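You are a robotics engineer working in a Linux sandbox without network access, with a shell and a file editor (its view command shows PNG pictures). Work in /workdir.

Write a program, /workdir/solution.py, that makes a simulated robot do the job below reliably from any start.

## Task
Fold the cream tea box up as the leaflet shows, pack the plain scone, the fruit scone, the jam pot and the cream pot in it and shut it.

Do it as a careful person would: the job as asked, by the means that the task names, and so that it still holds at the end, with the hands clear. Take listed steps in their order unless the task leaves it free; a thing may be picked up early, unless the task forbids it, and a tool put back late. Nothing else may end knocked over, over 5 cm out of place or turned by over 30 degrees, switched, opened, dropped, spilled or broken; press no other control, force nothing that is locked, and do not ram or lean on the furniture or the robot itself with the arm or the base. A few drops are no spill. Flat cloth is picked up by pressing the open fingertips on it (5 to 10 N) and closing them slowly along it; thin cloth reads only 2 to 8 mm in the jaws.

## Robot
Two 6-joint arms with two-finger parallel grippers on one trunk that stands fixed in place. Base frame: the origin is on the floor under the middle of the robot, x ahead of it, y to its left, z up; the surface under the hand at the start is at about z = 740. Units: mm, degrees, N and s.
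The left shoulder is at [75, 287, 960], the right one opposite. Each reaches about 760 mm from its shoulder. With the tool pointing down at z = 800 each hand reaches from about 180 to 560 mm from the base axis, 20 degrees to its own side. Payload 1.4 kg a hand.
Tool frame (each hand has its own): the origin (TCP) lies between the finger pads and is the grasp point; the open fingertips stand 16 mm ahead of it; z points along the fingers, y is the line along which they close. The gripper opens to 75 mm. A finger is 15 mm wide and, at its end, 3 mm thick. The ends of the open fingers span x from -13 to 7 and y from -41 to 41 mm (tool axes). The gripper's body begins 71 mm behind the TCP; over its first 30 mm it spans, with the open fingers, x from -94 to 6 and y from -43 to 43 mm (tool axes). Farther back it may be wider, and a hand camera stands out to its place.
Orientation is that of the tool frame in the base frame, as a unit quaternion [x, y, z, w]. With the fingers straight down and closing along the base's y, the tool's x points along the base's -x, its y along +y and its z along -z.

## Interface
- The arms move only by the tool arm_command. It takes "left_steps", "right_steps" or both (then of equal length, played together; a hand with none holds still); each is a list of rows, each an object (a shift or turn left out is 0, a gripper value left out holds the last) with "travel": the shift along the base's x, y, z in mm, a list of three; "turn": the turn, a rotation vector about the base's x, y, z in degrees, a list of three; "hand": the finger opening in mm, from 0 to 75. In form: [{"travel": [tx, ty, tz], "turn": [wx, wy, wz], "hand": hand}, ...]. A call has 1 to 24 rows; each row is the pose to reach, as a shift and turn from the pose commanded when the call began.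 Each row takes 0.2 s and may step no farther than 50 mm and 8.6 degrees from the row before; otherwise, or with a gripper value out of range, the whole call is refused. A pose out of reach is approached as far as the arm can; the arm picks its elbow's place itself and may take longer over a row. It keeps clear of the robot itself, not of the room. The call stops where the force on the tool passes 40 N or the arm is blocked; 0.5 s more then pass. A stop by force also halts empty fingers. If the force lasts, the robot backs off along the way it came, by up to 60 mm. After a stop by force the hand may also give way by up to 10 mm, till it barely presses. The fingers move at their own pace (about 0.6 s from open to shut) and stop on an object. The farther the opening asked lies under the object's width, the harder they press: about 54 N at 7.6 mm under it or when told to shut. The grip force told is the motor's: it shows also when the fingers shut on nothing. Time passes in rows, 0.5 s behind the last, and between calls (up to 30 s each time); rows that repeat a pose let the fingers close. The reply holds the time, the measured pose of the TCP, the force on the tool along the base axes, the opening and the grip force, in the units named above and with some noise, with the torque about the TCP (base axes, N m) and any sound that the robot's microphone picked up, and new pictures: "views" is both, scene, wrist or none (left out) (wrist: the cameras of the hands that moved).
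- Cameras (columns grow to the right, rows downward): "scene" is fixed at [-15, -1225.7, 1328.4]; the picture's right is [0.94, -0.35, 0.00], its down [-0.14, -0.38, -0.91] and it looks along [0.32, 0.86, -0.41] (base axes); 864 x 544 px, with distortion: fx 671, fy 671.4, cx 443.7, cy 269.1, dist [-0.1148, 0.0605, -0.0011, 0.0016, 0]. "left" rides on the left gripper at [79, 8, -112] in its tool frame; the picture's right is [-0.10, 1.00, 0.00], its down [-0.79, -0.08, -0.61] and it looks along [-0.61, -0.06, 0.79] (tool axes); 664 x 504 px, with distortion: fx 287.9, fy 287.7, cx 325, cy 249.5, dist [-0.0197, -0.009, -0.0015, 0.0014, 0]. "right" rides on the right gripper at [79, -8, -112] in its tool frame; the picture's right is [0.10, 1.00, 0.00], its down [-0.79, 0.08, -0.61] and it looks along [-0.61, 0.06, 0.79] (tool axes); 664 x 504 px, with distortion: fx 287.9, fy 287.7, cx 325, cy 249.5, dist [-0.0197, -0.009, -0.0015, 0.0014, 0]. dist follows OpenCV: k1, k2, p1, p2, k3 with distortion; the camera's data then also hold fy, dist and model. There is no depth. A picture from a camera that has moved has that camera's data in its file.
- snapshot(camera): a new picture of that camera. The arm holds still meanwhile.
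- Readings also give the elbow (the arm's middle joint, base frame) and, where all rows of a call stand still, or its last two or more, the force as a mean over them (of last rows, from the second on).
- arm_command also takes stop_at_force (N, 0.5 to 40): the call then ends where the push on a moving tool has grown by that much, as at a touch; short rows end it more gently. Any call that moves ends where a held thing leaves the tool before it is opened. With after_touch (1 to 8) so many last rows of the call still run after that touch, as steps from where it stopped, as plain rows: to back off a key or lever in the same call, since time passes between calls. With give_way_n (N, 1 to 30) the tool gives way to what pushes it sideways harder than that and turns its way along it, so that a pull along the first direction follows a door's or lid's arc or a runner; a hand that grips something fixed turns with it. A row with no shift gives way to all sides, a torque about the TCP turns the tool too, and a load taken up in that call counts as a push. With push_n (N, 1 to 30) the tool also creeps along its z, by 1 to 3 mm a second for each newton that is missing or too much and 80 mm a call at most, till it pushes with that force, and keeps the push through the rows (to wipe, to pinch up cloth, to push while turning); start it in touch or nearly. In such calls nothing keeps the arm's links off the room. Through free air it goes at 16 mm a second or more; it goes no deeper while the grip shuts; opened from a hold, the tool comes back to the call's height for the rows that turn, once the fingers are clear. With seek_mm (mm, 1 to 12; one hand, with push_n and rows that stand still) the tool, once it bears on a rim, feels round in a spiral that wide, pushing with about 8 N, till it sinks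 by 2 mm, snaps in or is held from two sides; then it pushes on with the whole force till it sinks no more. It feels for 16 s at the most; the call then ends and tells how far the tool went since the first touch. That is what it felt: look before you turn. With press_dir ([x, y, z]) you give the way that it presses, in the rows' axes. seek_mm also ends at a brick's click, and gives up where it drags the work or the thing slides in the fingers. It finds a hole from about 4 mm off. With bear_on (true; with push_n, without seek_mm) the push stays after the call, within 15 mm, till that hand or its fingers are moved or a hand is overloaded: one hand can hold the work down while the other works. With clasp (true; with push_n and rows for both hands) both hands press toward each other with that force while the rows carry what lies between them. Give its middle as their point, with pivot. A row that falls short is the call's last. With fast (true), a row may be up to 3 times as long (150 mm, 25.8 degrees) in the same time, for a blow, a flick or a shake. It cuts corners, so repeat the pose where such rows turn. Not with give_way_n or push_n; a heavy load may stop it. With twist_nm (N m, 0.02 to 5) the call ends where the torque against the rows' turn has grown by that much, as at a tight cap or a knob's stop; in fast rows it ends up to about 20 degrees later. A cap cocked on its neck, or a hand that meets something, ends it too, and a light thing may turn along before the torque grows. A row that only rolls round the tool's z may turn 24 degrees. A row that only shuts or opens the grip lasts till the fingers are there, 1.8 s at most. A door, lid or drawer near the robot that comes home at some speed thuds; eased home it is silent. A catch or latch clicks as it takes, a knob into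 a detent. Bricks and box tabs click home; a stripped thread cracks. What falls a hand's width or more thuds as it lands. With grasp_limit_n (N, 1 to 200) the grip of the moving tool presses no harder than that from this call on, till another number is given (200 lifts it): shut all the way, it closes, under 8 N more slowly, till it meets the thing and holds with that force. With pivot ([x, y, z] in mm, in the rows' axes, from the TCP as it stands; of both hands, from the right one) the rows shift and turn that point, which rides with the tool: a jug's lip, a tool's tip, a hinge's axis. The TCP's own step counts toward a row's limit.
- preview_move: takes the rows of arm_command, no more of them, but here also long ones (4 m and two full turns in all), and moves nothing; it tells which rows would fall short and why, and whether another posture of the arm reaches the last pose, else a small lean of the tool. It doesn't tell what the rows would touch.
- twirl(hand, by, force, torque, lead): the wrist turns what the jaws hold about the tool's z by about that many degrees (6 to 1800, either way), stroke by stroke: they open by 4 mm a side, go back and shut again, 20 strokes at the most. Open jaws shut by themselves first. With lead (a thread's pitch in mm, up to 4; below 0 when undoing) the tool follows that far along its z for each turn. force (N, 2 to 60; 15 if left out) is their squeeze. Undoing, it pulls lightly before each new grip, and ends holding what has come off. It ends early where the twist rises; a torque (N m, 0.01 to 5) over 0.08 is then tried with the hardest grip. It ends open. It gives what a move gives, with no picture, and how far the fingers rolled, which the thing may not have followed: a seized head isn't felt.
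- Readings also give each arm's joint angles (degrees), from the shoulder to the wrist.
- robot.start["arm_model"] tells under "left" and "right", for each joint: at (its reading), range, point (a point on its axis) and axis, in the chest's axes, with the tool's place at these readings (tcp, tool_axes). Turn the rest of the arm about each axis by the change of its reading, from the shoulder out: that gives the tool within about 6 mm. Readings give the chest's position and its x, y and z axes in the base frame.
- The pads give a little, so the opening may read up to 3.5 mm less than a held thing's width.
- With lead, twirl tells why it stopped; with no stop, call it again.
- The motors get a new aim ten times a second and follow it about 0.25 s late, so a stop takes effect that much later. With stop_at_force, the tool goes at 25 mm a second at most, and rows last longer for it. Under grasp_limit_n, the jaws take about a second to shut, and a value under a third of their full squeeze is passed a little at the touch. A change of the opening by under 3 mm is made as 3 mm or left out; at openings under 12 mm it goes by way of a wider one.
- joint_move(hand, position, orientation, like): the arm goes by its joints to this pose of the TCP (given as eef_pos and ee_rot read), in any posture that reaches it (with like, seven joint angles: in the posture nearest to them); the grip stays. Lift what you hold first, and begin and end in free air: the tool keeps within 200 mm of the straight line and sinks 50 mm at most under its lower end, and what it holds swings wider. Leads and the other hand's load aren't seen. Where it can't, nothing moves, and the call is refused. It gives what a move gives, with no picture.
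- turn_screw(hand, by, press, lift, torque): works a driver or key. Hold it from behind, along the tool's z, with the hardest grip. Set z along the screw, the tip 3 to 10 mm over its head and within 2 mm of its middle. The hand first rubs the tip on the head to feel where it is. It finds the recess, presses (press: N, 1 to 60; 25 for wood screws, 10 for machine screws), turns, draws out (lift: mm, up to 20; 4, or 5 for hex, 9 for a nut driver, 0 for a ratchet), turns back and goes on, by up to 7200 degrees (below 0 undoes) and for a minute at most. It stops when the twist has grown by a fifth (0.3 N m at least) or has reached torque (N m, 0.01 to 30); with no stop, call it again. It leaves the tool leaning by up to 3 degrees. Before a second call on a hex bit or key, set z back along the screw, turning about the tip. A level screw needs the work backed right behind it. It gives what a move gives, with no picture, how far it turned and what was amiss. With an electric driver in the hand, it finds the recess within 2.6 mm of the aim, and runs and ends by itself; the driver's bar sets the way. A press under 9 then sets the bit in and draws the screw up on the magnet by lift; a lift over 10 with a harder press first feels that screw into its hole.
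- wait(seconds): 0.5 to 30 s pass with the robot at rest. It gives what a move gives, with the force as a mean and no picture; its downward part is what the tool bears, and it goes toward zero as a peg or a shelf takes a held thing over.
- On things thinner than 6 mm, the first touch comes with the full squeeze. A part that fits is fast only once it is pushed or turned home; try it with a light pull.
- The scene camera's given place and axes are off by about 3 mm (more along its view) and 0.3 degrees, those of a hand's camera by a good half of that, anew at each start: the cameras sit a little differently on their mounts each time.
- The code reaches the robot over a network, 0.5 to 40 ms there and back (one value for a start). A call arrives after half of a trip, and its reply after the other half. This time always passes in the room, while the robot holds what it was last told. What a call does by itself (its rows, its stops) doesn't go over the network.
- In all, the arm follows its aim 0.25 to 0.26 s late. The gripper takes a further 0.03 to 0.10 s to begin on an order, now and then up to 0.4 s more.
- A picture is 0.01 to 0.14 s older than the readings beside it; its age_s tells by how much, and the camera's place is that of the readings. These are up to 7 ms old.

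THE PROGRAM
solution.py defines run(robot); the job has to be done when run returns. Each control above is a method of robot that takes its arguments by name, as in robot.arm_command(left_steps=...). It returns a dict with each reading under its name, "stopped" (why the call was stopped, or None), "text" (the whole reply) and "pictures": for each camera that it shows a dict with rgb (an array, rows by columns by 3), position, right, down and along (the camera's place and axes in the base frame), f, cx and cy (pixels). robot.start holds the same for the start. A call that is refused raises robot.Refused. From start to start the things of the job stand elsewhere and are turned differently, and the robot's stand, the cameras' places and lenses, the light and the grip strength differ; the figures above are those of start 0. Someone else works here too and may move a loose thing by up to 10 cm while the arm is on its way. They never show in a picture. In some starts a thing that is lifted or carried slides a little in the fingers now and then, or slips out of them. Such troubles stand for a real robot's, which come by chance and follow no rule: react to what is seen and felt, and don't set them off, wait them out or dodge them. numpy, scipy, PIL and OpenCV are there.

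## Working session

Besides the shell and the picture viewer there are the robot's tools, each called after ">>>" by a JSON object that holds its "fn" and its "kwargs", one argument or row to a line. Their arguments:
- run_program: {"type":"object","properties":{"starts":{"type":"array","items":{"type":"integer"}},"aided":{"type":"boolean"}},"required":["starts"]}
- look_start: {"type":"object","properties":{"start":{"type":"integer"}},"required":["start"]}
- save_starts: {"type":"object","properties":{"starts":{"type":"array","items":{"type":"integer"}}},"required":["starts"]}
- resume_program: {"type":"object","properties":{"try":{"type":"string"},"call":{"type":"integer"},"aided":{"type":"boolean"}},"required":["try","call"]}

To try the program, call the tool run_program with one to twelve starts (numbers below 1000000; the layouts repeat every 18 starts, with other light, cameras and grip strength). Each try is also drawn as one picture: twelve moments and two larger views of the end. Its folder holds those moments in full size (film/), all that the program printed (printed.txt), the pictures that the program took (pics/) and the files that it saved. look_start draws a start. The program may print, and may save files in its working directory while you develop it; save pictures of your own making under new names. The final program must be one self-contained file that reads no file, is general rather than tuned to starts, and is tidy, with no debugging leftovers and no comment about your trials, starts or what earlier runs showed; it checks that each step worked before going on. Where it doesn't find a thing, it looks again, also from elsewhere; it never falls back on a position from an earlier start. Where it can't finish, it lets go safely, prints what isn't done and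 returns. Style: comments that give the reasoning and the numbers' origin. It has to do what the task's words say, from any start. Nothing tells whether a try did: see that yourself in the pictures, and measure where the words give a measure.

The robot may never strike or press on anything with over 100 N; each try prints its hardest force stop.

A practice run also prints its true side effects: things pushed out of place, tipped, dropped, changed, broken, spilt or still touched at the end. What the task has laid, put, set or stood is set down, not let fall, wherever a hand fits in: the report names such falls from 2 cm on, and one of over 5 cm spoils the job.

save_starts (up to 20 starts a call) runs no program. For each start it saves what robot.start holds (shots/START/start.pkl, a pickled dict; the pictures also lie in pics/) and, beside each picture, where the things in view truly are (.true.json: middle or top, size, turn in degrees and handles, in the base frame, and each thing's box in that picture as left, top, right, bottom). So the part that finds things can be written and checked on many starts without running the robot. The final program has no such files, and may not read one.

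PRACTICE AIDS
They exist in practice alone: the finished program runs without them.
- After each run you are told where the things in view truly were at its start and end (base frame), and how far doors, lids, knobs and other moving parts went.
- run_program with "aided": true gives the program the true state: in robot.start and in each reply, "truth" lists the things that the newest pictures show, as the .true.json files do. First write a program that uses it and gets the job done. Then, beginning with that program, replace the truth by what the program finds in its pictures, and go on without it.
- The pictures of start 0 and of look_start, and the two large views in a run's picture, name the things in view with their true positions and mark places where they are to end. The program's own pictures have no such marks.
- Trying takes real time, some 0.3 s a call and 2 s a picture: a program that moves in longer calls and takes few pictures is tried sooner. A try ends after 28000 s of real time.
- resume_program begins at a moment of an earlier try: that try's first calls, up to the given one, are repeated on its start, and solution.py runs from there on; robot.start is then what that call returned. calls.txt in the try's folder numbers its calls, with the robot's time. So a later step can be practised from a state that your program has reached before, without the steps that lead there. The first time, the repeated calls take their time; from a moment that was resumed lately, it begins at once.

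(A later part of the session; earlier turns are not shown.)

```bash
cd /workdir; cat src/c_fold.py
```

```text
# ---------------------------------------------------------------- folding

MOMENT = 195    # N mm at which a long crease yields; let go, it springs back to 0.6 of its widest angle
SET = 10        # s for which a crease has to be held to keep that much


def stance(hand, across, tilt=0, lean=0, toe=0):
    """Tool axes in the box frame. The jaws close along `across`. The tool's top goes `lean` degrees toward its
    camera, which sits on the hand's own side or toward the robot, and `tilt` degrees the way of `across`;
    `toe` turns the camera's side away from it."""
    R = DOWN if abs(across[1]) > 0.5 else turn(Z, -90 * SIGN[hand]) @ DOWN
    return (turn(np.cross(Z, across), tilt) @ turn(np.cross(across, R[:, 0]), toe)
            @ turn(np.cross(Z, R[:, 0]), lean) @ R)


def corner(R, side=None, width=0):
    """The lowest point of the pad on that side, in the tool frame; the tip is 13 mm wide."""
    return vec(np.clip(40 * -R[2, 0], -6, 7), 0 if side is None else np.sign(R[:, 1] @ side) * width / 2, TIP[2])


class Worker(Body):
    """Looks at the box and brings the hands to it. Places, axes and forces are given in the frame of the box."""

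    def __init__(self, robot):
        super().__init__(robot)
        self.sight = Sight(self.arms)
        self.angles = self.sight.angles
        self.room = self.lift_off = self.berth = None
        self.unsure = self.troubled = False

    @property
    def box(self):
        return self.sight.box

    def outline(self):
        return self.sight.card.points(self.sight.card.frames(Pose(np.zeros(3), np.eye(3)), self.angles))

    def facing(self, hand, place, lean, swing=0):
        """Tool axes for reaching straight out from the shoulder to a place, then swung about the vertical."""
        x, y, _ = place - self.arms[hand].points[0]
        return turn(Z, math.degrees(math.atan2(y, x)) + swing) @ stance(hand, Y, 0, lean)

    def span(self, hand, place):
        """How far out from the arm's upright first axis a place lies."""
        return np.linalg.norm((place - self.arms[hand].points[0])[:2])

    def views(self, cameras=HANDS):
        return [self.sight.view(c, self.robot.snapshot(camera=c)['pictures'][c]) for c in cameras]

    def view(self, hand):
        return self.views([hand])[0]

    def survey(self):
        """Find the blank, learn the arms' faults from how it looks in three unlike postures, and map the table."""
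        sight, views = self.sight, []
        postures = [lambda h: Pose((300, 150 * SIGN[h], TABLE + 245), DOWN, 75),
                    lambda h: Pose((370, 310 * SIGN[h], TABLE + 210), turn(Z, 35 * SIGN[h]) @ DOWN, 75),
                    lambda h: Pose((380, 170 * SIGN[h] - 20, TABLE + 160), stance(h, X, 0, 10), 75)]
        for posture in postures + postures:
            self.travel({h: posture(h) for h in HANDS}, left=TABLE + 170, right=TABLE + 170)
            pair = self.views()
            for hand, view in zip(HANDS, pair):
                sight.mount(hand, view)
            if not views:
                anywhere = [sight.search([view], Pose((430, 0, TABLE), np.eye(3)), 220, 60) for view in pair]
                sight.release(max(anywhere, key=lambda found: found[1])[0])
            for view in pair:
                sight.align(view, 40, 6)
            if min(sight.fit(pair, (14, 10, 6, 4, 2), learn=False)) > 0.5:
                sight.fit(pair, (2, 2))
                views += pair
            elif views:
                sight.release(sight.search(pair, sight.kept, 120, 21)[0])
            if len(views) == 6:
                break
        if len(views) < 4:
            raise Trouble('the blank is not to be seen')
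        # The faults are better known now than when the first of these pictures were taken.
        for view in views:
            view.own[:] = 0
            view.aim(sight.faults)
        sight.fit(views, (6, 4, 2), learn=False)
        self.room = Room(sight, views)

    def look(self, views, creases=(), need=0.35):
        return self.sight.update(views, creases, need)

    def inspect(self, *creases):
        """After work on the box: look down on it with both hands to see where it lies and how these creases stand."""
        card = self.sight.card
        x, y, _ = np.mean([card.hinges[card.names.index(name)] for name in creases] or [-50 * Y], 0)
        highest = TABLE + self.outline()[:, 2].max()
        top = max(TABLE + 138, highest + 50)
        # From one side a panel's edge looks the same at two angles, so the right hand stands farther the crease's way.
        stagger = {'left': 0, 'right': np.clip(x, -70, 70)}
        views = []
        self.sight.release(self.box)
        # A true fit meets 0.8 or more of the edges; of a shut box, whose white faces are hidden, about 0.55.
        for y, z, lean, need in ((np.clip(y, -100, 10), top, (top - TABLE - 138) / 10, 0.65),
                                 (-60, max(top, TABLE + 240), 8, 0.45)):
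            goals = {}
            for h in HANDS:
                # For each degree that it leans, a hand stands 7 mm farther back to see the same.
                spot = self.box.at((-38, y, 0)) + (stagger[h], 120 * SIGN[h], z - TABLE)
                back = max(7 * lean, self.span(h, spot) - 420)
                goals[h] = Pose((max(spot[0] - back, 290), *spot[1:]), stance(h, Y, 0, back / 7), 75)
            with contextlib.suppress(Trouble):
                self.travel(goals, **dict.fromkeys(HANDS, max(TABLE + 83, highest + 15)))
                views += self.views()
                if self.look(views, creases, need):
                    return
        if not self.look(self.views(HANDS + ('scene',)), creases, 0.4):
            raise Trouble('the box is not to be seen')

    def approach(self, goals, **heights):
        """Travel to poses just over the box and look again, for it may have been moved meanwhile."""
        before = self.box
        self.travel(goals, **heights)
        # Should the box not show from here even after a look from above, the fault lies with the viewpoint.
        self.unsure = not self.look(self.views()) and not self.unsure
        if self.unsure or np.linalg.norm(self.box.p - before.p) > 12 or abs(self.box.yaw - before.yaw) > 4:
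            raise Trouble('the box is not where it was')

    def place(self, hand, spot, R, point=TIP, width=None, force=None):
        """The command that puts a point of the tool on a spot, where it pushes with a force."""
        pose = self.box.tool(spot, R, point, width)
        return pose if force is None else self.arms[hand].pushing(pose, self.box.R @ force, point)

    def rise(self, *hands, height=Body.SAFE):
        now = {h: self.arms[h].pose for h in hands}
        self.move({h: p.shifted(Z * max(5, height - p.at(TIP)[2])) for h, p in now.items()}, step=20)

    def retreat(self):
        """After trouble: take the force off, let go of the card and draw both hands straight back."""
        for back, wider in ((0, 0), (4, 14), (45, 0)):
            goals = {}
            for h, arm in self.arms.items():
                width = min(75, arm.width + wider) if wider else None
                goals[h] = arm.pose.shifted(-back * arm.pose.R[:, 2]).opened(width)
            with contextlib.suppress(Trouble, self.robot.Refused):
                self.move(goals, rest=2)

    def lay(self, held, *fingers, reach=(), scraping=False, yaw=0):
        """Slide the box, if need be, to where a step has room that presses on the spot `held` and works at `fingers`.
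        `reach` lists hands with poses that move along with the box and must come within reach; `scraping` says
        that the first finger slides on the table, and `yaw` is the turn of the box that suits the step best."""
        outline, edge, middle = self.outline()[::4], self.room.edge, Pose((390, 40, TABLE + 25), DOWN)
        # Reach goes by the readings, which may lie a centimetre or so from where the pictures put the hands.
        bias = np.mean([arm.as_read(middle).p for arm in self.arms.values()], 0) - middle.p
        reach = [(self.arms[h], self.arms[h].as_read(self.raised(pose)).seen_from(self.box)) for h, pose in reach]

        def strain(box, slack):
            """By about how many mm this pose of the box is amiss. With slack, one that will just do counts as good."""
            spots = box.at([(*spot, 0) for spot in (held, *fingers)])
            (x, y, _), xs = box.p + bias, spots[:, 0] + bias[0]
            gap = self.room.clearance(box.at(outline))
            lacks = [(2, 15 - gap), (20, -gap), (1, 20 - self.room.clearance(spots)),
                     # The holding finger needs 20 mm of table beyond it for a lever.
                     (1, edge + 23 - spots[0, 0]),
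                     # A finger that comes down just off the table's edge would catch on that instead of the card.
                     (1, 16 - abs(spots[1, 0] + 2 - edge) if scraping else 0),
                     # With its tips nearer than 247 a hand meets the trunk, and beyond 530 the arm is at full stretch.
                     (2, 254 - xs.min()), (2, xs.max() - 523),
                     (2, max((arm.stretch(pose.placed_in(box)) for arm, pose in reach), default=0) - 495)]
            # The arms have most freedom with the box 386 ahead and 42 to the left.
            wishes = [(1, box.yaw - yaw, 0.3 if yaw else 0.7), (0.3, x - 386, 4), (0.3, y - 42, 5)]
            return (sum(weight * max(0, lack - slack) for weight, lack in lacks) +
                    sum(weight * max(0, abs(off) - leeway * slack) for weight, off, leeway in wishes))

        goal = min((Pose((x, y, TABLE), turn(Z, yaw + more))
                    for x in range(344, 446, 3) for y in range(-70, 130, 6) for more in (0, -4)),
                   key=lambda box: strain(box, 0))
        # After trouble, a pose that should just do is no longer good enough.
        slack = 2 if self.troubled else 7
        for _ in range(5):
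            if strain(self.box, slack) < strain(goal, slack) + 3:
                break
            if self.angles['far side'] > 70:
                self.haul(goal, 44)
            else:
                self.slide(goal)
            self.sight.release(goal)
            self.inspect()
        self.berth = self.box

    def lid_is_open(self):
        return self.angles['back wall'] + self.angles['lid'] < 75

    def moor(self):
        """Haul the open box back to where it last had room, if it has been moved since."""
        strayed = np.linalg.norm(self.box.p - self.berth.p) > 25 or abs(self.box.yaw - self.berth.yaw) > 8
        if strayed and self.lid_is_open():
            self.haul(self.berth, 30)       # jaws any wider would meet the food
            self.sight.release(self.berth)
            self.inspect()

    def slide(self, goal):
        """Draw the flat blank toward a pose with the shut fingers of both hands pressed on it."""
        # The table rubs all over a pressed panel, so the blank turns best when held by the small panels at its ends.
        flap = self.box.at((0, -308, 0))[0] > max(self.room.edge + 30, 265)
        spots = {'left': vec(0, 133, CARD), 'right': vec(0, -308 if flap else -110, CARD)}
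        paths = {}
        for h, arm in self.arms.items():
            start = self.box.at(spots[h])
            way = goal.at(spots[h]) - start
            # At a lean of 10 the tips stand right under the wrist's axis, and neither dig in nor lift when dragged.
            R = self.facing(h, start + way / 2, np.interp(self.span(h, start), (450, 560), (10, 24)))
            on = Pose(start - R @ corner(R), R, 0)
            # The card slides under half the pressing force, and the fingers creep on it by a quarter of their way.
            drag = 3.5 * way / max(6, np.linalg.norm(way))
            paths[h] = [on, arm.pushing(on, -7 * Z, corner(R)),
                        arm.pushing(on.shifted(1.25 * way), drag - 7 * Z, corner(R))]
        self.approach({h: path[0].shifted(25 * Z) for h, path in paths.items()})
        self.move(paths, step=9, rest=2)
        self.move({h: arm.pose for h, arm in self.arms.items()})
        self.rise(*HANDS)

    def haul(self, goal, width):
        """Take the box to a pose by a side wall, which the left jaws straddle at that width."""
        R, side = stance('left', X, 0, 30), -1 if self.angles['near side'] > 70 else 1

        def at(box, off=0):
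            return box.tool(vec(side * 85.5, 40, 17) - off * R[:, 2], R, corner(R))

        self.approach({'left': at(self.box, 45).opened(width)})
        self.move({'left': at(self.box)}, rest=1)
        self.grip('left', 0, 30)
        self.move({'left': at(goal).shifted(Z)}, rest=2)
        self.grip('left', width)
        self.move({'left': at(goal, 40)}, step=20)
        self.rise('left')


class Folder(Worker):
    """The moves that fold the card. In most of them one hand holds the box down while the other works."""

    def over(self, hand, spot, lean=31):
        """The pose from which the shut fingers come down to hold a spot of flat card."""
        R = stance(hand, X, 0, lean)
        return self.place(hand, vec(*spot, CARD)[:3] + 27 * Z, R, corner(R), 0)

    def hold(self, hand, spot, lean=31, force=28):
        """Press the card down, with the force set by the reading, well short of the arm's stop at 40 N."""
        R = stance(hand, X, 0, lean)
        spot, point, asked = vec(*spot, CARD)[:3], corner(R), force - 12
        on = self.place(hand, spot, R, point)
        self.move({hand: [on, self.place(hand, spot, R, point, force=-asked * Z)]}, rest=1)
        asked += force - self.arms[hand].force[2]
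        self.move({hand: self.place(hand, spot, R, point, force=-asked * Z)})
        self.lift_off = {hand: [on, on.shifted(12 * Z)]}

    def let_go(self, **options):
        self.move(self.lift_off, **options)
        self.rise(*HANDS)

    def touch(self, hand, pose, force=7):
        """Lower a hand to a pose on the table; gives the height to add for that force. Past the table's edge: -5."""
        arm = self.arms[hand]
        self.move({hand: pose.shifted(9 * Z)}, rest=2)
        free = arm.force[2]
        for z in np.arange(0, -9, -2.5):
            self.move({hand: pose.shifted(z * Z)}, step=5, rest=2)
            if arm.force[2] - free > 4:
                return z + (arm.force[2] - free - force) / 1.6
        return -5

    def peel(self):
        """Start the far side's crease. Nothing can get under flat card, and a pad that bears on an edge lifts only
        2 or 3 N before it slips. So the far side is held down and the near edge lifted: a lever of 211 mm."""
        self.lay((96, 40), (-132, -35), scraping=True)
        # The arms keep clear of each other while the two spots lie about the robot's middle.
        y = np.clip(0.7 * (26 - self.box.p[1]), -45, 5)
        hand, held, edge, length, width, push = 'right', (98, y + 55), vec(-127, y - 20, 0), 211, 45, 5.5

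        def at(angle, tilt, force=push, z=5, off=0):
            R, (c, s) = stance(hand, -X, tilt, 25, 22), cos_sin(angle)
< truncated lines 279-342 >
...aise Trouble('the card is not in the hand')

    def tip(self, hand, side, y, held, hinge, out, end, lean=30):
        """Start a crease: the other hand keeps the panel flat while this one takes a side wall and tips the box up."""
        other, R, hinge = OTHER[hand], stance(hand, X, 0, lean), vec(*hinge, CARD / 2)

        def at(angle, off=0):
            tipped = turn(np.cross(Z, out), angle)
            spot = hinge + tipped @ (vec(side * 85.5, y, 17) - hinge)
            return self.place(hand, spot - off * R[:, 2], tipped @ R, corner(R))

        self.lay(held, reach=[(hand, at(end)), (other, self.over(other, held))])
        self.approach({other: self.over(other, held), hand: at(0, 45).opened(44)})
        self.move({hand: at(0)}, rest=1)
        self.grip(hand, 0, 30)
        self.hold(other, held, force=24)
        # However far the arm gets, a box that is still in the jaws has to be set down again.
        with contextlib.suppress(Trouble):
            self.lead(hand, {hand: [at(a) for a in np.linspace(0, end, 7)[1:]]}, step=10)
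        self.wait(6)
        self.lead(hand, {hand: [at(0.75 * end), at(0.45 * end)]})
        # The holding finger rises with the panel as that springs up, or it would flatten the crease again.
        on, rise = self.lift_off[other][0], max(27, (vec(*held, 0) - hinge) @ out)
        self.lead(hand, {hand: [at(0.35 * end), at(0.2 * end), at(0)],
                         other: [on.shifted(share * rise * Z) for share in (0, 0.45, 1)]})
        self.grip(hand, 44)
        self.move({hand: at(0, 40)}, step=20)
        self.rise(*HANDS)

    def ears(self, hand, sides, end):
        """Turn the ears at this hand's end of the box in, with the shut fingers for a peg."""
        other, way = OTHER[hand], SIGN[hand]

        def at(side, angle, share=1.0, off=0):
            c, s = cos_sin(angle)
            along, normal = way * Y * c - side * X * s, -way * Y * s - side * X * c
            # Pushed high up, the side wall would lean in and jam the ear on the card under it: the tip leads, low down.
            R = stance(hand, X * side, np.interp(angle, (-45, 0, 35, 80, 130), (5, 17, 17, 0, -10)), 31)
            # Where the ear passes over a slot, the peg rubs up and toward the crease, lest the ear's corner drop in.
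            radius, z = np.interp(angle, (55, 110), (41, 36)), np.interp(angle, (55, 110), (8, 18))
            # The fingers' slanting edge meets the ear's top 14 mm ahead of their lowest corner.
            crease = vec(side * 85.5, way * (90.6 + min(8 * s, 25 * s)), z)
            spot = crease + radius * along - (CARD / 2 + 5 + off) * normal
            # An ear's short crease yields at 70 N mm.
            force = normal * np.interp(angle, (-30, 10), (0, 70 / radius))
            return self.place(hand, spot, R, corner(R), 0, share * force)

        held = (0, -50 * way)
        self.lay(held, *[(6 + 126 * side, 110 * way) for side in sides],
                 reach=[(hand, at(side, angle)) for side in sides for angle in (-45, -10)])
        self.approach({other: self.over(other, held), hand: at(sides[0], -45, 0, 9).shifted(50 * Z)})
        self.hold(other, held, force=24)
        for side in sides:
            beside, back = at(side, -45, 0, 9), at(side, 80, 0, 5)
            self.move({hand: [beside.shifted(43 * Z), beside]}, step=25)
            self.move({hand: [at(side, a) for a in (*range(-30, 131, 20), end)]}, step=9)
            self.wait(8)
            self.move({hand: [at(side, 130, 0.6), at(side, 100, 0.2), back, back.shifted(40 * Z)]})
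        self.let_go()

    def nudge(self, side, inward):
        """Push a side wall upright. Its crease holds it anywhere within 5 degrees of where it would spring to."""
        R = stance('left', X, 0, 31)

        def path(*spots):
            return [self.place('left', vec(side * x, 65, z), R, corner(R), 0) for x, z in spots]

        self.approach({'right': self.over('right', (0, -50)), 'left': path((116, 60))})
        self.hold('right', (0, -50), force=24)
        self.move({'left': path((116, 22), (84 - inward, 22))}, step=14, rest=1)
        self.move({'left': path((110, 22), (110, 60))}, step=14)
        self.let_go()

    def roll(self, start, rolled):
        """Raise the front wall and roll the inner wall over and down: the inner finger leads the inner wall round,
        while the outer one comes to stand behind the front wall, so that shutting the jaws drives the tabs home."""
        hand, held, reach = 'left', (0, -55), 27

        def ray(angle):
            return vec(0, *cos_sin(angle))

        def pose(spot, tilt, width, force):
            return self.place(hand, spot, stance(hand, Y, tilt), vec(0, -width / 2 - 1.5, TIP[2]), width, force)

        def raising(angle, share=1.0, off=0):
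            tilt = np.interp(angle, (30, 90), (35, 25))
            edge = vec(0, 89 + off, CARD / 2) + 89.4 * ray(angle)
            # The finger's back, which tapers by 10 degrees, bears on the edge 12 mm above the tip.
            return pose(edge - 12 * ray(100 - tilt) + 2.8 * ray(10 - tilt), tilt, np.interp(angle, (50, 90), (0, 50)),
                        ray(190 - tilt) * np.interp(angle, (20, 60), (5, 3)) * share)

        def catching(y, z, force=0):
            # The jaws are wide open and well tilted, so that the inner wall rises between them.
            return pose(vec(0, y, z) + 76.5 * ray(135), 45, 75, -force * Y)

        def rolling(angle):
            tilt = np.interp(angle, (60, 90, 135), (25, 20, 8))
            crease = vec(0, 89, 44.3) + 6.7 * ray(90 + min(90, 0.8 * angle))
            spot = crease + reach * ray(90 + angle) + 2.8 * ray(angle)
            # The outer finger passes the top of the front wall 10 mm off, then closes in on it.
            behind = np.interp(angle, (90, 118), (101, 92))
            width = min(50, (behind - spot[1]) / cos_sin(tilt)[0] - 1.5) if angle > 60 else 50
            return pose(spot, tilt, width, -ray(angle) * MOMENT / reach * (1, angle < 90, 1))

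        self.lay(held, (0, 188))
        if rolled < 55:
            self.approach({'right': self.over('right', held), hand: raising(start, 0, 14).shifted(35 * Z)})
            self.hold('right', held)
            self.move({hand: [raising(start, 0, 14), raising(start, 0)]}, step=8)
            self.move({hand: [raising(a) for a in np.linspace(start, max(start, 50), 4)]}, step=8)
            self.move({hand: [raising(a) for a in np.linspace(62, 90, 6)]}, step=8)
            self.move({hand: [rolling(a) for a in range(0, 91, 15)]}, step=5)
        else:
            # The wall has been rolled before and has sprung back: the outer finger raises it again.
            self.approach({'right': self.over('right', held), hand: catching(132, 55)})
            self.hold('right', held)
            self.move({hand: [catching(132, 26), catching(91, 29, 3)]}, step=8)
        # The jaws answer sooner than the arm, so each opening is given one row late.
        self.move({hand: [rolling(min(a, 135)).opened(rolling(a - 7.5).w)
                          for a in np.arange(97.5 if rolled < 55 else 120, 143, 7.5)]})
        self.clinch()

    def clinch(self):
        """With the left jaws astride the rolled wall, pinch its foot so that the tabs scrape along to their slots."""
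        def astride(y, z, width=None):
            return self.place('left', vec(0, y, z), DOWN, width=width)

        # The tabs are longer than the wall is high: the inner wall swings in a little raised, then is drawn down.
        self.move({'left': [astride(79, 18, 29), astride(79, 9, 29)]}, step=4, rest=1)
        for light in (15, 19, 23):
            self.move({'left': astride(82, 9, 22)})
            self.grip('left', 0, 30)
            self.grip('left', 0)
            self.move({'left': astride(85.6, 9)})
            # Under a light grip the pads slide down the wall, at 1.1 times that force, and draw the tabs in.
            self.grip('left', 0, light)
            self.move({'left': astride(85.6, 3 - 1.1 * light / 1.6)}, step=3, rest=2)
            self.move({'left': astride(85.6, 5)})
            self.grip('left', 16)
            if self.clicks >= 2:
                break
        self.grip('left', 50)
        self.let_go()

    def seat(self):
        """Press the top of the rolled wall down, so that the tabs go in all the way."""
        spot = (0, 84.5, 45.7)
        self.approach({'left': self.over('left', spot, 0), 'right': self.over('right', (0, -80)).shifted(40 * Z)})
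        self.hold('left', spot, 0, 24)
        self.let_go()

    def behind_lid(self, wall, lid, width=0, r=148, off=0, force=None):
        """With the back wall and the lid at these angles: the right hand with its front finger on the lid's outer
        face, r from its crease and `off` away from it, or under its edge while the lid lies low."""
        tilt = np.interp(wall + lid, (35, 75), (55, 30))
        off += 20 * cos_sin(max(0, 100 - tilt - wall - lid))[1]
        crease = vec(0, -89, CARD / 2) + turn(-X, wall) @ (-43.2 * Y)
        spot = crease + turn(-X, wall + lid) @ vec(0, -r, -CARD / 2 - off)
        return self.place('right', spot, stance('right', -Y, tilt), vec(0, width / 2 + 3, TIP[2]), width, force)

    def raise_wall(self):
        """Push the lid up from behind until the back wall stands against the sides."""
        self.moor()
        held, low = (0, 20), max(13, self.angles['back wall'] + self.angles['lid'] - 6)
        edge = 202 if self.angles['flap'] < 30 else 168     # a flap that is still flat lengthens the lid

        def at(wall, lid, off=0):
            return self.behind_lid(wall, lid, r=edge - 20, off=off)

        # The hand is tilted far over: were it any lower, its body would sweep the pots along.
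        self.approach({'left': self.over('left', held), 'right': self.behind_lid(low, 0, r=edge + 32)},
                      right=TABLE + 130)
        self.hold('left', held, force=20)
        self.move({'right': [at(a, a / 7) for a in np.linspace(low, 90, 7)] + [at(90, 20)]}, step=16)
        self.wait(SET)
        self.move({'right': [at(80, 10), at(60, 5), at(45, 0, 20)]}, step=22)
        self.move(self.lift_off, step=8)
        # The hand stands under the lid's edge, and must leave backward before it can rise.
        self.move({'right': Pose(self.box.at((0, -310, 235)), self.box.R @ stance('right', -Y, 15))}, step=30, twist=8)

    def bend(self, crease, spot, side, slants, end, least=0):
        """Fold a panel of the raised lid: the right jaws pinch a spot of it and turn it about its crease.
        The fingers point down the lid with their broad side toward `side`, and slant that way by `slants` at
        the start, the middle and the end; the card turns in the jaws as on a pin. Below the angle `least`
        the wrist cannot follow, so the jaws close askew and turn the panel that far by themselves."""
        hand, held, start = 'right', (0, 45), self.angles[crease]

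        def panel(angle):
            # The wrist has more roll left if the lid is borne up a little toward the end.
            wall = self.angles['back wall'] + np.interp(angle, (95, 155), (0, 12))
            R, t = self.sight.card.frames(self.box, {**self.angles, 'back wall': wall, crease: angle})
            i = self.sight.card.names.index(crease)
            return Pose(t[i], R[i])

        def at(angle, off=0):
            c, s = cos_sin(np.interp(angle, (0, 80, 155), slants))
            x, z = -side * X * c - Y * s, Y * c - side * X * s
            R = panel(max(angle, least)).R @ np.c_[x, np.cross(z, x), z]
            return Pose(panel(angle).at((*spot, CARD / 2)) - R @ (-2, 0, 10 + off), R)

        def stroke():
            return [at(a) for a in np.linspace(max(start, least), end, 9)]

        self.lay(held, reach=[(hand, at(start))], yaw=-6)
        self.approach({'left': self.over('left', held), hand: [at(start, 45).opened(55), at(start), *stroke()[::2]]},
                      right=TABLE + 215)
        start = self.angles[crease]     # now seen from close by
        self.hold('left', held, force=24)
        self.move({hand: [at(start, 45), at(start)]}, rest=1)
        self.grip(hand, 0, 25)
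        self.lead(hand, {hand: stroke()}, step=8)
        self.wait(SET)
        self.lead(hand, {hand: [at(a) for a in np.linspace(end, 0.6 * end, 4)]}, step=8)
        self.grip(hand, 30)
        self.move({hand: at(0.6 * end, 60)}, step=15)
        self.let_go()

    def shut_lid(self):
        """Shut the lid. Only the flap's friction keeps it down, so the flap has to be sprung in past the front wall."""
        self.moor()
        wall, lid = self.angles['back wall'], self.angles['lid']

        def guide(y, z, force=0):
            # At this lean the slanting side of the shut fingers stands upright; the spot is its lower end.
            return self.place('left', vec(0, y, z), stance('left', X, 0, 48), vec(-6, 0, TIP[2]), 0, -force * Y)

        def astride(lid, forward=0, down=0):
            # The front finger bears on the lid, and the rear one stands behind the back wall.
            return self.behind_lid(88, lid, 75, 66, force=forward * Y - down * Z)

        def pushed(wall, least, *more):
            return self.behind_lid(wall, max(lid, least), *more)

        beside = self.behind_lid(wall - 12, lid, r=200 if self.lid_is_open() else 148)
        above = vec(0, self.box.local(beside.at(TIP))[1] - 15, 215)
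        self.approach({'right': self.place('right', above, stance('right', -Y, 10), width=0), 'left': guide(112, 75)},
                      right=TABLE + 215)
        self.move({'right': beside}, step=40, twist=8)
        # The left hand keeps the box from sliding while the right one pushes the lid over.
        self.move({'right': self.behind_lid(wall - 12, lid), 'left': [guide(104, 34), guide(91, 34)]})
        self.move({'right': [pushed(a, a / 7) for a in np.linspace(wall, max(wall, 70), 4)] +
                   [pushed(80, 11, 40), pushed(90, 12, 75), pushed(90, 30, 75)]}, step=16)
        self.move({'right': [pushed(90, 45, 75, 115), self.behind_lid(90, 58, 75, 66, force=-2 * Z)]})
        # The wings are now inside the back ears, and hold the wall up.
        self.move({'left': guide(106, 60)})
        # At 73 degrees the flap's edge hangs just over the front wall. The left hand bends it in past the wall's
        # inner face at 80, against the right one's rear finger, and holds it so until the lid is nearly down.
        self.move({'right': astride(73, 1, 2.5)}, step=5, rest=1)
        self.move({'right': astride(73, 7, 3), 'left': guide(72, 60, 8)}, step=6, rest=2)
        self.move({'right': astride(88, 7, 8), 'left': guide(78, 58, 8)}, step=3, rest=2)
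        self.move({'right': astride(88, 0, 8), 'left': guide(105, 64)}, rest=1)
        self.move({'right': astride(92, 0, 16)}, step=4, rest=1)
        self.wait(SET + 4)
        self.move({'right': [self.behind_lid(90, 90, 75, 64), self.behind_lid(90, 90, 75, 58, 50)]}, step=8)
```

```bash
cd /workdir; sed -n 275,345p src/c_fold.py
```

```text
        hand, held, edge, length, width, push = 'right', (98, y + 55), vec(-127, y - 20, 0), 211, 45, 5.5

        def at(angle, tilt, force=push, z=5, off=0):
            R, (c, s) = stance(hand, -X, tilt, 25, 22), cos_sin(angle)
            along, normal = Z * s - X * c, Z * c + X * s
            return self.place(hand, edge + X * length + along * (length + off) + Z * (floor + z), R,
                              corner(R, -X, width), width, normal * min(1.3, angle / 8, force) - along * force)

        floor = 0
        self.approach({'left': self.over('left', held), hand: at(0, 9, 0, 30, 6)})
        self.hold('left', held)
        floor = self.touch(hand, at(0, 9, 0, 0, 6))
        # The first pass, with the edge on the very tip, holds to about 33 degrees. It leaves the edge a little
        # in the air, so that the second gets further under it.
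        for end, tilt in ((27, 9), (44, 13)):
            self.move({hand: [at(0, tilt, 0, 15, 7), at(0, tilt, 0, 0, 6)]})
            self.move({hand: [at(0, tilt, push * k, 0) for k in (0, 0.5, 1)]}, rest=1)
            # The tip sticks to the table short of the edge until it is nearly unloaded, so the start is slow.
            self.move({hand: at(0, tilt, z=12)}, step=1.5)
            self.move({hand: [at(a, tilt) for a in np.linspace(5, end, 6)]}, step=9)
            self.wait(3)
            self.move({hand: [at(0.7 * end, tilt), at(0.45 * end, tilt, push / 2), at(0.25 * end, tilt, 0, off=18)]},
                      step=18)
        self.let_go(step=4)

    def sweep(self, hand, side, end):
        """Fold a side whose edge stands off the table: a pad bears on the edge and pushes it up and over."""
        other, crease, held = OTHER[hand], SIDES[side] + ' side', (0, -55 * side)
        hinge, out, length, inset, width = vec(84 * side, 60 * side, CARD / 2), side * X, 43, 12, 60
        R, stiff, start = stance(hand, out, 10, 33), MOMENT / length, self.angles[crease]

        def at(angle, share=1.0, off=0):
            (c, s), r = cos_sin(angle), length - inset
            along, normal = out * c + Z * s, Z * c - out * s
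            if angle < 90:
                # The edge sticks to the pad where it first touches, and locks unless the pad keeps rising with it.
                depth = np.clip(length * cos_sin(start)[1] - 2, 5, inset) - np.interp(angle - start, (0, 20), (0, 1.5))
                spot = hinge + out * (length * c + CARD / 2 * s) + Z * min(length * s - depth, r + 2 * c)
                force = stiff * (Z * np.clip((1 - 1.3 * s) / c, 0, 1) - out * np.interp(angle, (50, 90), (1.3, 1)))
            else:
                # Now the tip bears on the face. Past 136 degrees the ears meet the card and bend back: 4.5 N more.
                spot = hinge + r * along - normal * CARD / 2
                force = normal * (np.interp(angle, (90, 120), (stiff, MOMENT / r)) +
                                  np.interp(angle, (132, 143), (0, 4.5)))
            # A crease that has been folded before is soft until it is back where it was then.
            soft = np.clip((angle - start + 10) / (0.67 * start), 0.3, 1) if start > 35 else 1
            return self.place(hand, spot + off * out, R, corner(R, out, width), width, force * share * soft)

        def first():
            return {other: self.over(other, held), hand: at(start, 0, 9).shifted(30 * Z)}

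        self.lay(held, (hinge + out * (length * cos_sin(start)[0] + 5))[:2], reach=first().items())
        self.approach(first())
        start = self.angles[crease]     # now seen from close by
        self.hold(other, held)
        self.move({hand: [at(start, 0, 9), at(start, 0), at(start + 2)]}, step=8)
        self.move({hand: [at(a) for a in np.linspace(start + 10, end, 10)]}, step=6)
        self.wait(SET)
        # The hand leaves upward: should it have slipped over the edge, it would unfold the panel on the way back.
        self.move({hand: [at(0.87 * end, 0.5), at(0.78 * end, 0), at(0.78 * end, 0).shifted(25 * Z)]})
        self.let_go()

    def lead(self, hand, goals, **options):
        """Move a hand that pinches the card, and see that it still does: shut on nothing, the jaws read 0."""
        if self.arms[hand].width > 1:
            self.move(goals, carrying=True, **options)
        if self.arms[hand].width < 1:
            raise Trouble('the card is not in the hand')

    def tip(self, hand, side, y, held, hinge, out, end, lean=30):
        """Start a crease: the other hand keeps the panel flat while this one takes a side wall and tips the box up."""
```

```bash
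cd /workdir; cat src/e_job.py; ls runs/119_start239 runs/119_start239/film | head -80
```

```text
# ---------------------------------------------------------------- the job

class Job(Packer):
    """The leaflet's steps. Each is checked by sight or by sound, and repeated until it holds."""

    def work(self, what, done, act, *creases, tries=4):
        """Repeat act(attempt) until done(). The act gives the angles it should leave, as a start for the look."""
        for attempt in range(tries):
            if done():
                return
            try:
                self.angles.update(act(attempt) or {})
                self.troubled = False
            except (Trouble, self.robot.Refused) as trouble:
                print(f'{what}: {trouble}')
                self.troubled = True
                self.retreat()
            self.inspect(*creases)
        if not done():
            raise Trouble(f'could not {what}')

    def take_stock(self):
        """Find the blank; in a second round, look at each loose crease anew, in case an earlier look was mistaken."""
        if not self.room:
            return self.survey()
        groups = [[side + part for part in (' side', ' front ear', ' back ear')] for side in SIDES.values()]
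        groups += [['front wall', 'wall top', 'inner wall']]
        groups += [['back wall', 'lid', name] for name in ('far wing', 'near wing', 'flap')]
        for group in groups:
            loose = [name for name in group if name not in self.sight.locked]
            if loose:
                self.inspect(*loose)

    def fold_sides(self):
        for s, hand in ((1, 'left'), (-1, 'right')):
            name, *ears = (SIDES[s] + part for part in (' side', ' front ear', ' back ear'))

            def act(attempt):
                start = self.angles[name]
                if start > 7:
                    self.sweep(hand, s, 148 - 2 * s + 3 * (start > 70))
                    return {name: 86, **dict.fromkeys(ears, -12)}
                if s > 0:
                    self.peel()
                else:
                    self.tip('left', 1, 45, (-97, -50), (-84, 0), -X, 46)
                return {name: 15}

            # Once its ear is turned in, a side can only be nudged.
            self.work(f'raise the {name}', lambda: self.angles[name] > (82 if self.angles[ears[0]] < 45 else 65),
                      act, name, *ears, tries=7)

    def fold_ears(self, hand, end, order, angle):
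        names = {s: f'{SIDES[s]} {end} ear' for s in order}

        def out():
            # A side that leans in shows that its ear has caught in a slot before it was creased.
            return [s for s in order
                    if self.angles[names[s]] < 76 or end == 'front' and self.angles[SIDES[s] + ' side'] > 93]

        def act(attempt):
            # One ear at a time leaves more freedom for where the box lies.
            sides = out()[:1] if attempt else out()
            self.ears(hand, sides, angle + 2 * attempt)
            return {names[s]: 92 for s in sides}

        self.work(f'turn the {end} ears in', lambda: not out(), act, *names.values(), tries=5)

    def fold_front(self):
        wall = 'front wall', 'wall top', 'inner wall'

        def start(attempt):
            self.tip('right', -1, -62, (5, 112), (0, 89), Y, 33 + 4 * attempt, lean=34)
            return {'front wall': 13}

        def roll(attempt):
            # A wall that stays up has its tabs at the mouths of their slots, and may need no more than a press.
            if attempt % 2 and self.angles['front wall'] > 85:
                self.seat()
            else:
                self.roll(self.angles['front wall'], self.angles['wall top'] + self.angles['inner wall'])
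            return dict(zip(wall, (89, 81, 99) if self.clicks else (52, 53, 10)))

        def seat(attempt):
            self.seat()
            # The latched wall holds itself, the front ears and the sides square.
            square = {side + part: 90 for side in SIDES.values() for part in (' side', ' front ear')}
            square.update(zip(wall, (89, 88, 91)))
            self.sight.locked.update(square)
            return square

        if self.angles['front wall'] < 75:
            self.fold_ears('left', 'front', (-1, 1), 142)
            self.work('start the front wall', lambda: self.angles['front wall'] > 8, start, 'front wall')
            # A side that leans out lifts the tip of its ear into the way of the inner wall.
            for s, side in SIDES.items():
                with contextlib.suppress(Trouble):
                    self.work(f'set the {side} side upright', lambda: self.angles[side + ' side'] > 85.5,
                              lambda attempt: self.nudge(s, 3 * attempt), side + ' side', tries=2)
        # Each of the two tabs clicks as it goes home.
        self.work('latch the front wall', lambda: self.clicks >= 2, roll, *wall, tries=6)
        self.work('seat the front wall', lambda: 'front wall' in self.sight.locked, seat)

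    def lid_is_up(self):
        """Whether a finger can get under the lid's edge."""
        return self.angles['back wall'] + self.angles['lid'] > 13

    def fold_back_ears(self):
        if not self.lid_is_up():
            self.fold_ears('right', 'back', (1, -1), 146)

    def fold_back(self):
        def act(attempt):
            if self.lid_is_up():
                self.raise_wall()
                return {'back wall': 46, 'lid': 10}
            # Pressing on the lid keeps the wall flat as well, and leaves the hands more room. Turning about a line
            # 3 mm inside the crease keeps the crease on the table.
            self.tip('left', -1, 42, (10, -180), (0, -86), -Y, 52, lean=42)
            return {'back wall': 18, 'lid': 0}

        # It springs back to about half, and stands only once the lid is shut.
        self.work('raise the back wall', lambda: self.angles['back wall'] > 34, act, 'back wall', 'lid', tries=5)

    def fold_wings(self):
        # The slants keep the wrist's roll within its range and the elbow off the trunk; 154 springs back to 90.
        for s, slants, least in ((-1, (12, 12, 22), 48), (1, (-10, 5, 50), 0)):
            name = SIDES[s] + ' wing'

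            def act(attempt):
                self.bend(name, (102 * s, -279), s, slants, 154, least)
                return {name: 91}

            def done():
                # Under 86 degrees a wing would land on top of the side wall. The pictures may read a few degrees
                # short, so a stroke that went all the way with the card in the jaws gets the benefit of the doubt.
                return self.angles[name] > (87 if self.troubled else 80) or not self.lid_is_open()

            self.work(f'fold the {name}', done, act, 'back wall', 'lid', name, tries=5)

    def fold_flap(self):
        def act(attempt):
            self.bend('flap', (0, -324), 1, (-45,) * 3, 98)
            return {'flap': 58}

        # Much more than 60 degrees would leave the flap too little spring to hold the lid shut.
        self.work('fold the flap', lambda: self.angles['flap'] > 48 or not self.lid_is_open(), act,
                  'back wall', 'lid', 'flap', tries=5)

    def in_place(self, name, foot, within):
        return foot is not None and np.linalg.norm(self.box.local(foot)[:2] - FOOD[name].spot) < within

    def stow(self, name):
        foot, failures = None, 0
        for _ in range(6):
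            try:
                if foot is None:
                    self.fold_back()
                    self.moor()
                    foot = self.find(name)
                if self.in_place(name, foot, 12):
                    self.packed[name] = self.box.local(foot)
                    return
                self.carry(name, foot, failures)
                views = self.views()
                self.look(views)
                foot = self.glimpse(name, views[HANDS.index(FOOD[name].hand)])[0]
            except (Trouble, self.robot.Refused) as trouble:
                print(f'pack the {name}: {trouble}')
                foot, failures = None, failures + 1
                self.inspect('back wall', 'lid')
        raise Trouble(f'could not pack the {name}')

    def pack(self):
        def done():
            # All four are looked at once more; within 18 mm of its spot an item is clear of the wings and the flap.
            if self.packed and self.lid_is_open():
                view = self.view('left')
                self.packed = {name: spot for name, spot in self.packed.items()
                               if self.in_place(name, self.glimpse(name, view)[0], 18)}
            return len(self.packed) == len(FOOD)

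        def act(attempt):
            for name in FOOD:
                if name not in self.packed:
                    self.stow(name)

        self.work('pack the food', done, act, 'back wall', 'lid', tries=2)

    def shut(self):
        def act(attempt):
            self.fold_back()
            self.shut_lid()
            return {'back wall': 88, 'lid': 94, 'flap': 85}

        # A lid whose flap has missed springs back by 30 degrees or more.
        self.work('shut the lid', lambda: self.angles['back wall'] > 80 and self.angles['lid'] > 86, act,
                  'back wall', 'lid')

    def perform(self):
        steps = {'find the blank': self.take_stock,
                 'raise the sides': self.fold_sides,
                 'roll the front wall': self.fold_front,
                 'turn the back ears in': self.fold_back_ears,
                 'raise the back wall': self.fold_back,
                 'fold the wings': self.fold_wings,
                 'fold the flap': self.fold_flap,
                 'pack the food': self.pack,
                 'shut the lid': self.shut}
        # A step that already holds is passed over, so a second round takes up wherever something is amiss.
        for _ in range(2):
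            left = list(steps)
            try:
                while left:
                    steps[left[0]]()
                    left.pop(0)
                return print('The box is folded, packed and shut.')
            except (Trouble, self.robot.Refused) as trouble:
                print(f'{left[0]}: {trouble}')
                self.retreat()
        print('Not done:', ', '.join(left))


def run(robot):
    Job(robot).perform()
runs/119_start239:
calls.txt
ck_0012.pkl
ck_0024.pkl
ck_0050.pkl
ck_0061.pkl
ck_0077.pkl
ck_0096.pkl
ck_0107.pkl
ck_0123.pkl
ck_0143.pkl
ck_0162.pkl
ck_0176.pkl
ck_0190.pkl
ck_0233.pkl
ck_0247.pkl
ck_0289.pkl
ck_0329.pkl
ck_0369.pkl
ck_0410.pkl
ck_0450.pkl
ck_0457.pkl
ck_0461.pkl
ck_0465.pkl
ck_0469.pkl
ck_0473.pkl
ck_0477.pkl
ck_0491.pkl
ck_0505.pkl
ck_0545.pkl
ck_0589.pkl
ck_0630.pkl
ck_0648.pkl
ck_0662.pkl
ck_0702.pkl
ck_0742.pkl
film
film.png
log.txt
look_0004.pkl
look_0008.pkl
look_0012.pkl
look_0016.pkl
look_0024.pkl
look_0028.pkl
look_0050.pkl
look_0054.pkl
look_0061.pkl
look_0065.pkl
look_0077.pkl
look_0081.pkl
look_0096.pkl
look_0100.pkl
look_0107.pkl
look_0111.pkl
look_0123.pkl
look_0127.pkl
look_0143.pkl
look_0147.pkl
look_0162.pkl
look_0166.pkl
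look_0176.pkl
look_0180.pkl
look_0190.pkl
look_0194.pkl
look_0233.pkl
look_0237.pkl
look_0247.pkl
look_0251.pkl
look_0289.pkl
look_0293.pkl
look_0329.pkl
look_0333.pkl
look_0369.pkl
look_0373.pkl
look_0410.pkl
look_0414.pkl
look_0450.pkl
look_0457.pkl
look_0461.pkl
```

```bash
cd /workdir; grep -n "" runs/119_start239/calls.txt | sed -n 78,98p | cut -c1-260; cat src/a_core.py | sed -n '/^class Body/,$p'
```

```text
78:78 128.5 s preview_move
79:79 132.0 s arm_command
80:80 132.0 s snapshot
81:81 132.1 s snapshot
82:82 134.1 s arm_command
83:83 136.9 s arm_command
84:84 138.9 s arm_command
85:85 139.6 s arm_command
86:86 143.7 s arm_command
87:87 150.2 s wait
88:88 152.4 s arm_command
89:89 155.1 s arm_command
90:90 156.2 s arm_command
91:91 157.3 s arm_command
92:92 159.1 s arm_command
93:93 159.1 s preview_move
94:94 162.7 s arm_command
95:95 162.7 s snapshot
96:96 162.7 s snapshot
97:97 164.0 s preview_move
98:98 166.4 s arm_command
class Body:
    """Moves both arms through true poses."""

    SAFE = TABLE + 68               # fingertips at this height clear the open tray and all the food

    def __init__(self, robot):
        self.robot = robot
        self.arms = {h: Arm(robot.start, h) for h in HANDS}
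        self.clicks = 0

    def note(self, reply):
        for arm in self.arms.values():
            arm.read(reply)
        self.clicks += ' '.join(re.findall(r'heard:.*', reply['text'])).count('click')
        return reply

    def rows(self, hand, poses):
        now = self.arms[hand].command
        return [dict(travel=(p.p - now.p).tolist(), turn=to_rotvec(p.R @ now.R.T).tolist(),
                     **({} if p.w is None else {'hand': float(p.w)})) for p in poses]

    def paths(self, goals):
        """Goals (a pose or a list for each hand) as lists of equal length, in terms of the readings."""
        goals = {h: g if isinstance(g, list) else [g] for h, g in goals.items()}
        n = max(map(len, goals.values()))
        paths = {h: [self.arms[h].as_read(p) for p in g] for h, g in goals.items()}
        # Should a nearly straight arm sag through, it could not be led back.
        if any(self.arms[h].stretch(pose) > 513 for h in paths for pose in paths[h]):
            raise Trouble('an arm does not reach so far')
        return {h: p + p[-1:] * (n - len(p)) for h, p in paths.items()}

    def move(self, goals, step=12, twist=4, rest=0, carrying=False, **options):
        """Straight lines through the goals at `step` mm and `twist` degrees a row, then `rest` rows still."""
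        poses = {h: p + p[-1:] * rest for h, p in self.cut(self.paths(goals), step, twist).items()}
        idle = {h: arm.reading for h, arm in self.arms.items() if h not in goals}
        while any(poses.values()):
            part = {h: p[:24] for h, p in poses.items()}
            reply = self.note(self.robot.arm_command(**{h + '_steps': self.rows(h, p) for h, p in part.items()},
                                                     **options))
            stopped, short = reply['stopped'], [h for h in part if h + ' hand out of reach' in reply['text']]
            aims = {h: part[h][-1] if h in part else arm.command for h, arm in self.arms.items()}
            for h, arm in self.arms.items():
                # A call that was cut short leaves the command where the hand has got to, a stop that of both hands.
                # An idle hand that was pressing has eased back since, unless it was the cause.
                stood = idle[h] if h in idle and f'({h} hand)' not in (stopped or '') else arm.reading
                arm.command = stood if stopped or h in short else aims[h]
            if stopped and 'left the tool' in stopped and not carrying:
                # Card that touched both fingers for a moment counts as a held thing; the move goes on.
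                row = int(re.search(r'stopped in row (\d+)', reply['text']).group(1))
                left = len(next(iter(poses.values()))) - row + 1
                poses = self.cut({h: poses[h][-left:] if h in poses else [aims[h].opened(None)] * left for h in HANDS},
                                 step, twist)
            elif stopped or short:
                raise Trouble(stopped or f'the {short[0]} hand could not get there')
            else:
                poses = {h: p[24:] for h, p in poses.items()}

    def cut(self, paths, step, twist):
        """The paths, from the present commands on, cut into rows."""
        last = {h: self.arms[h].command for h in paths}
        poses = {h: [] for h in paths}
        for goal in (dict(zip(paths, g)) for g in zip(*paths.values())):
            spin = {h: to_rotvec(goal[h].R @ last[h].R.T) for h in goal}
            n = math.ceil(max(max(np.linalg.norm(goal[h].p - last[h].p) / step, np.linalg.norm(spin[h]) / twist, 0.1)
                              for h in goal) - 1e-6)
            for h in goal:
                poses[h] += [Pose(last[h].p + (goal[h].p - last[h].p) * i / n,
                                  from_rotvec(spin[h] * i / n) @ last[h].R, goal[h].w) for i in range(1, n + 1)]
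            last = goal
        return poses

    def possible(self, goals):
        try:
            paths = self.paths(goals)
        except Trouble:
            return False
        reply = self.robot.preview_move(**{h + '_steps': self.rows(h, p) for h, p in paths.items()})
        return 'fall short' not in reply['text']

    @staticmethod
    def raised(pose, height=SAFE):
        return pose.shifted(Z * max(0, height - pose.at(TIP)[2]))

    def routes(self, goals, heights):
        """Ways from here to the goals: up, across and down; first straight, then with the hands ever more apart."""
        for apart in (None, 0, 60, 130):
            way = {}
            for h, goal in goals.items():
                now, goal = self.arms[h].aim, goal[0] if isinstance(goal, list) else goal
                a, b = (self.raised(p, heights.get(h, self.SAFE)) for p in (now, goal))
                # The wrist cannot roll through half a turn from DOWN, so a wide roll goes by way of the middle.
                rolls = [Pose(p.p, p.R @ DOWN).yaw for p in (a, b)]
                half = (turn(Z, sum(rolls) / 2) @ DOWN if abs(rolls[0] - rolls[1]) > 100 else
                        from_rotvec(to_rotvec(b.R @ a.R.T) / 2) @ a.R)
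                across = [Pose((a.p + b.p) / 2, half, goal.w)]
                if apart is not None:
                    # Between x = 300 and 390 a hand is clear of the trunk and well within reach.
                    across = [p.shifted(vec(np.clip(p.p[0], 300, 390) - p.p[0], SIGN[h] * apart, 0))
                              for p in [a] + across + [b]]
                way[h] = [a] + across + [b, goal]
            yield way

    def route(self, goals, heights):
        """A way that the arms can go, or None. A list's later poses are not gone to, but have to be in reach."""
        later = {h: g[1:] if isinstance(g, list) else [] for h, g in goals.items()}
        for way in self.routes(goals, heights):
            if self.possible({h: way[h] + later[h] for h in way}):
                return way
        return None

    def travel(self, goals, **heights):
        """Go through free air to the goals, with each hand's fingertips at least at its height."""
        way = self.route(goals, heights)
        if not way:
            raise Trouble('no way for the arms')
        self.move(way, step=45, twist=8.3, rest=1)
        self.settle(goals)

    def settle(self, hands):
        """In free air a hand rests within 4 mm of its command; if not, the command was lost track of."""
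        lost = {h: arm.aim for h, arm in self.arms.items()
                if h in hands and np.linalg.norm(arm.command.p - arm.reading.p) > 6}
        if lost:
            self.wait(0.5)
            lost = {h: p for h, p in lost.items() if np.linalg.norm(self.arms[h].pose.p - p.p) > 5}
            for h in lost:
                self.arms[h].command = self.arms[h].reading
            if lost:
                self.move(lost)

    def grip(self, hand, width, limit=200):
        self.note(self.robot.arm_command(**{hand + '_steps': [{'hand': width}] * 2}, grasp_limit_n=limit))
        return self.arms[hand].width

    def wait(self, seconds):
        self.note(self.robot.wait(seconds=seconds))
```

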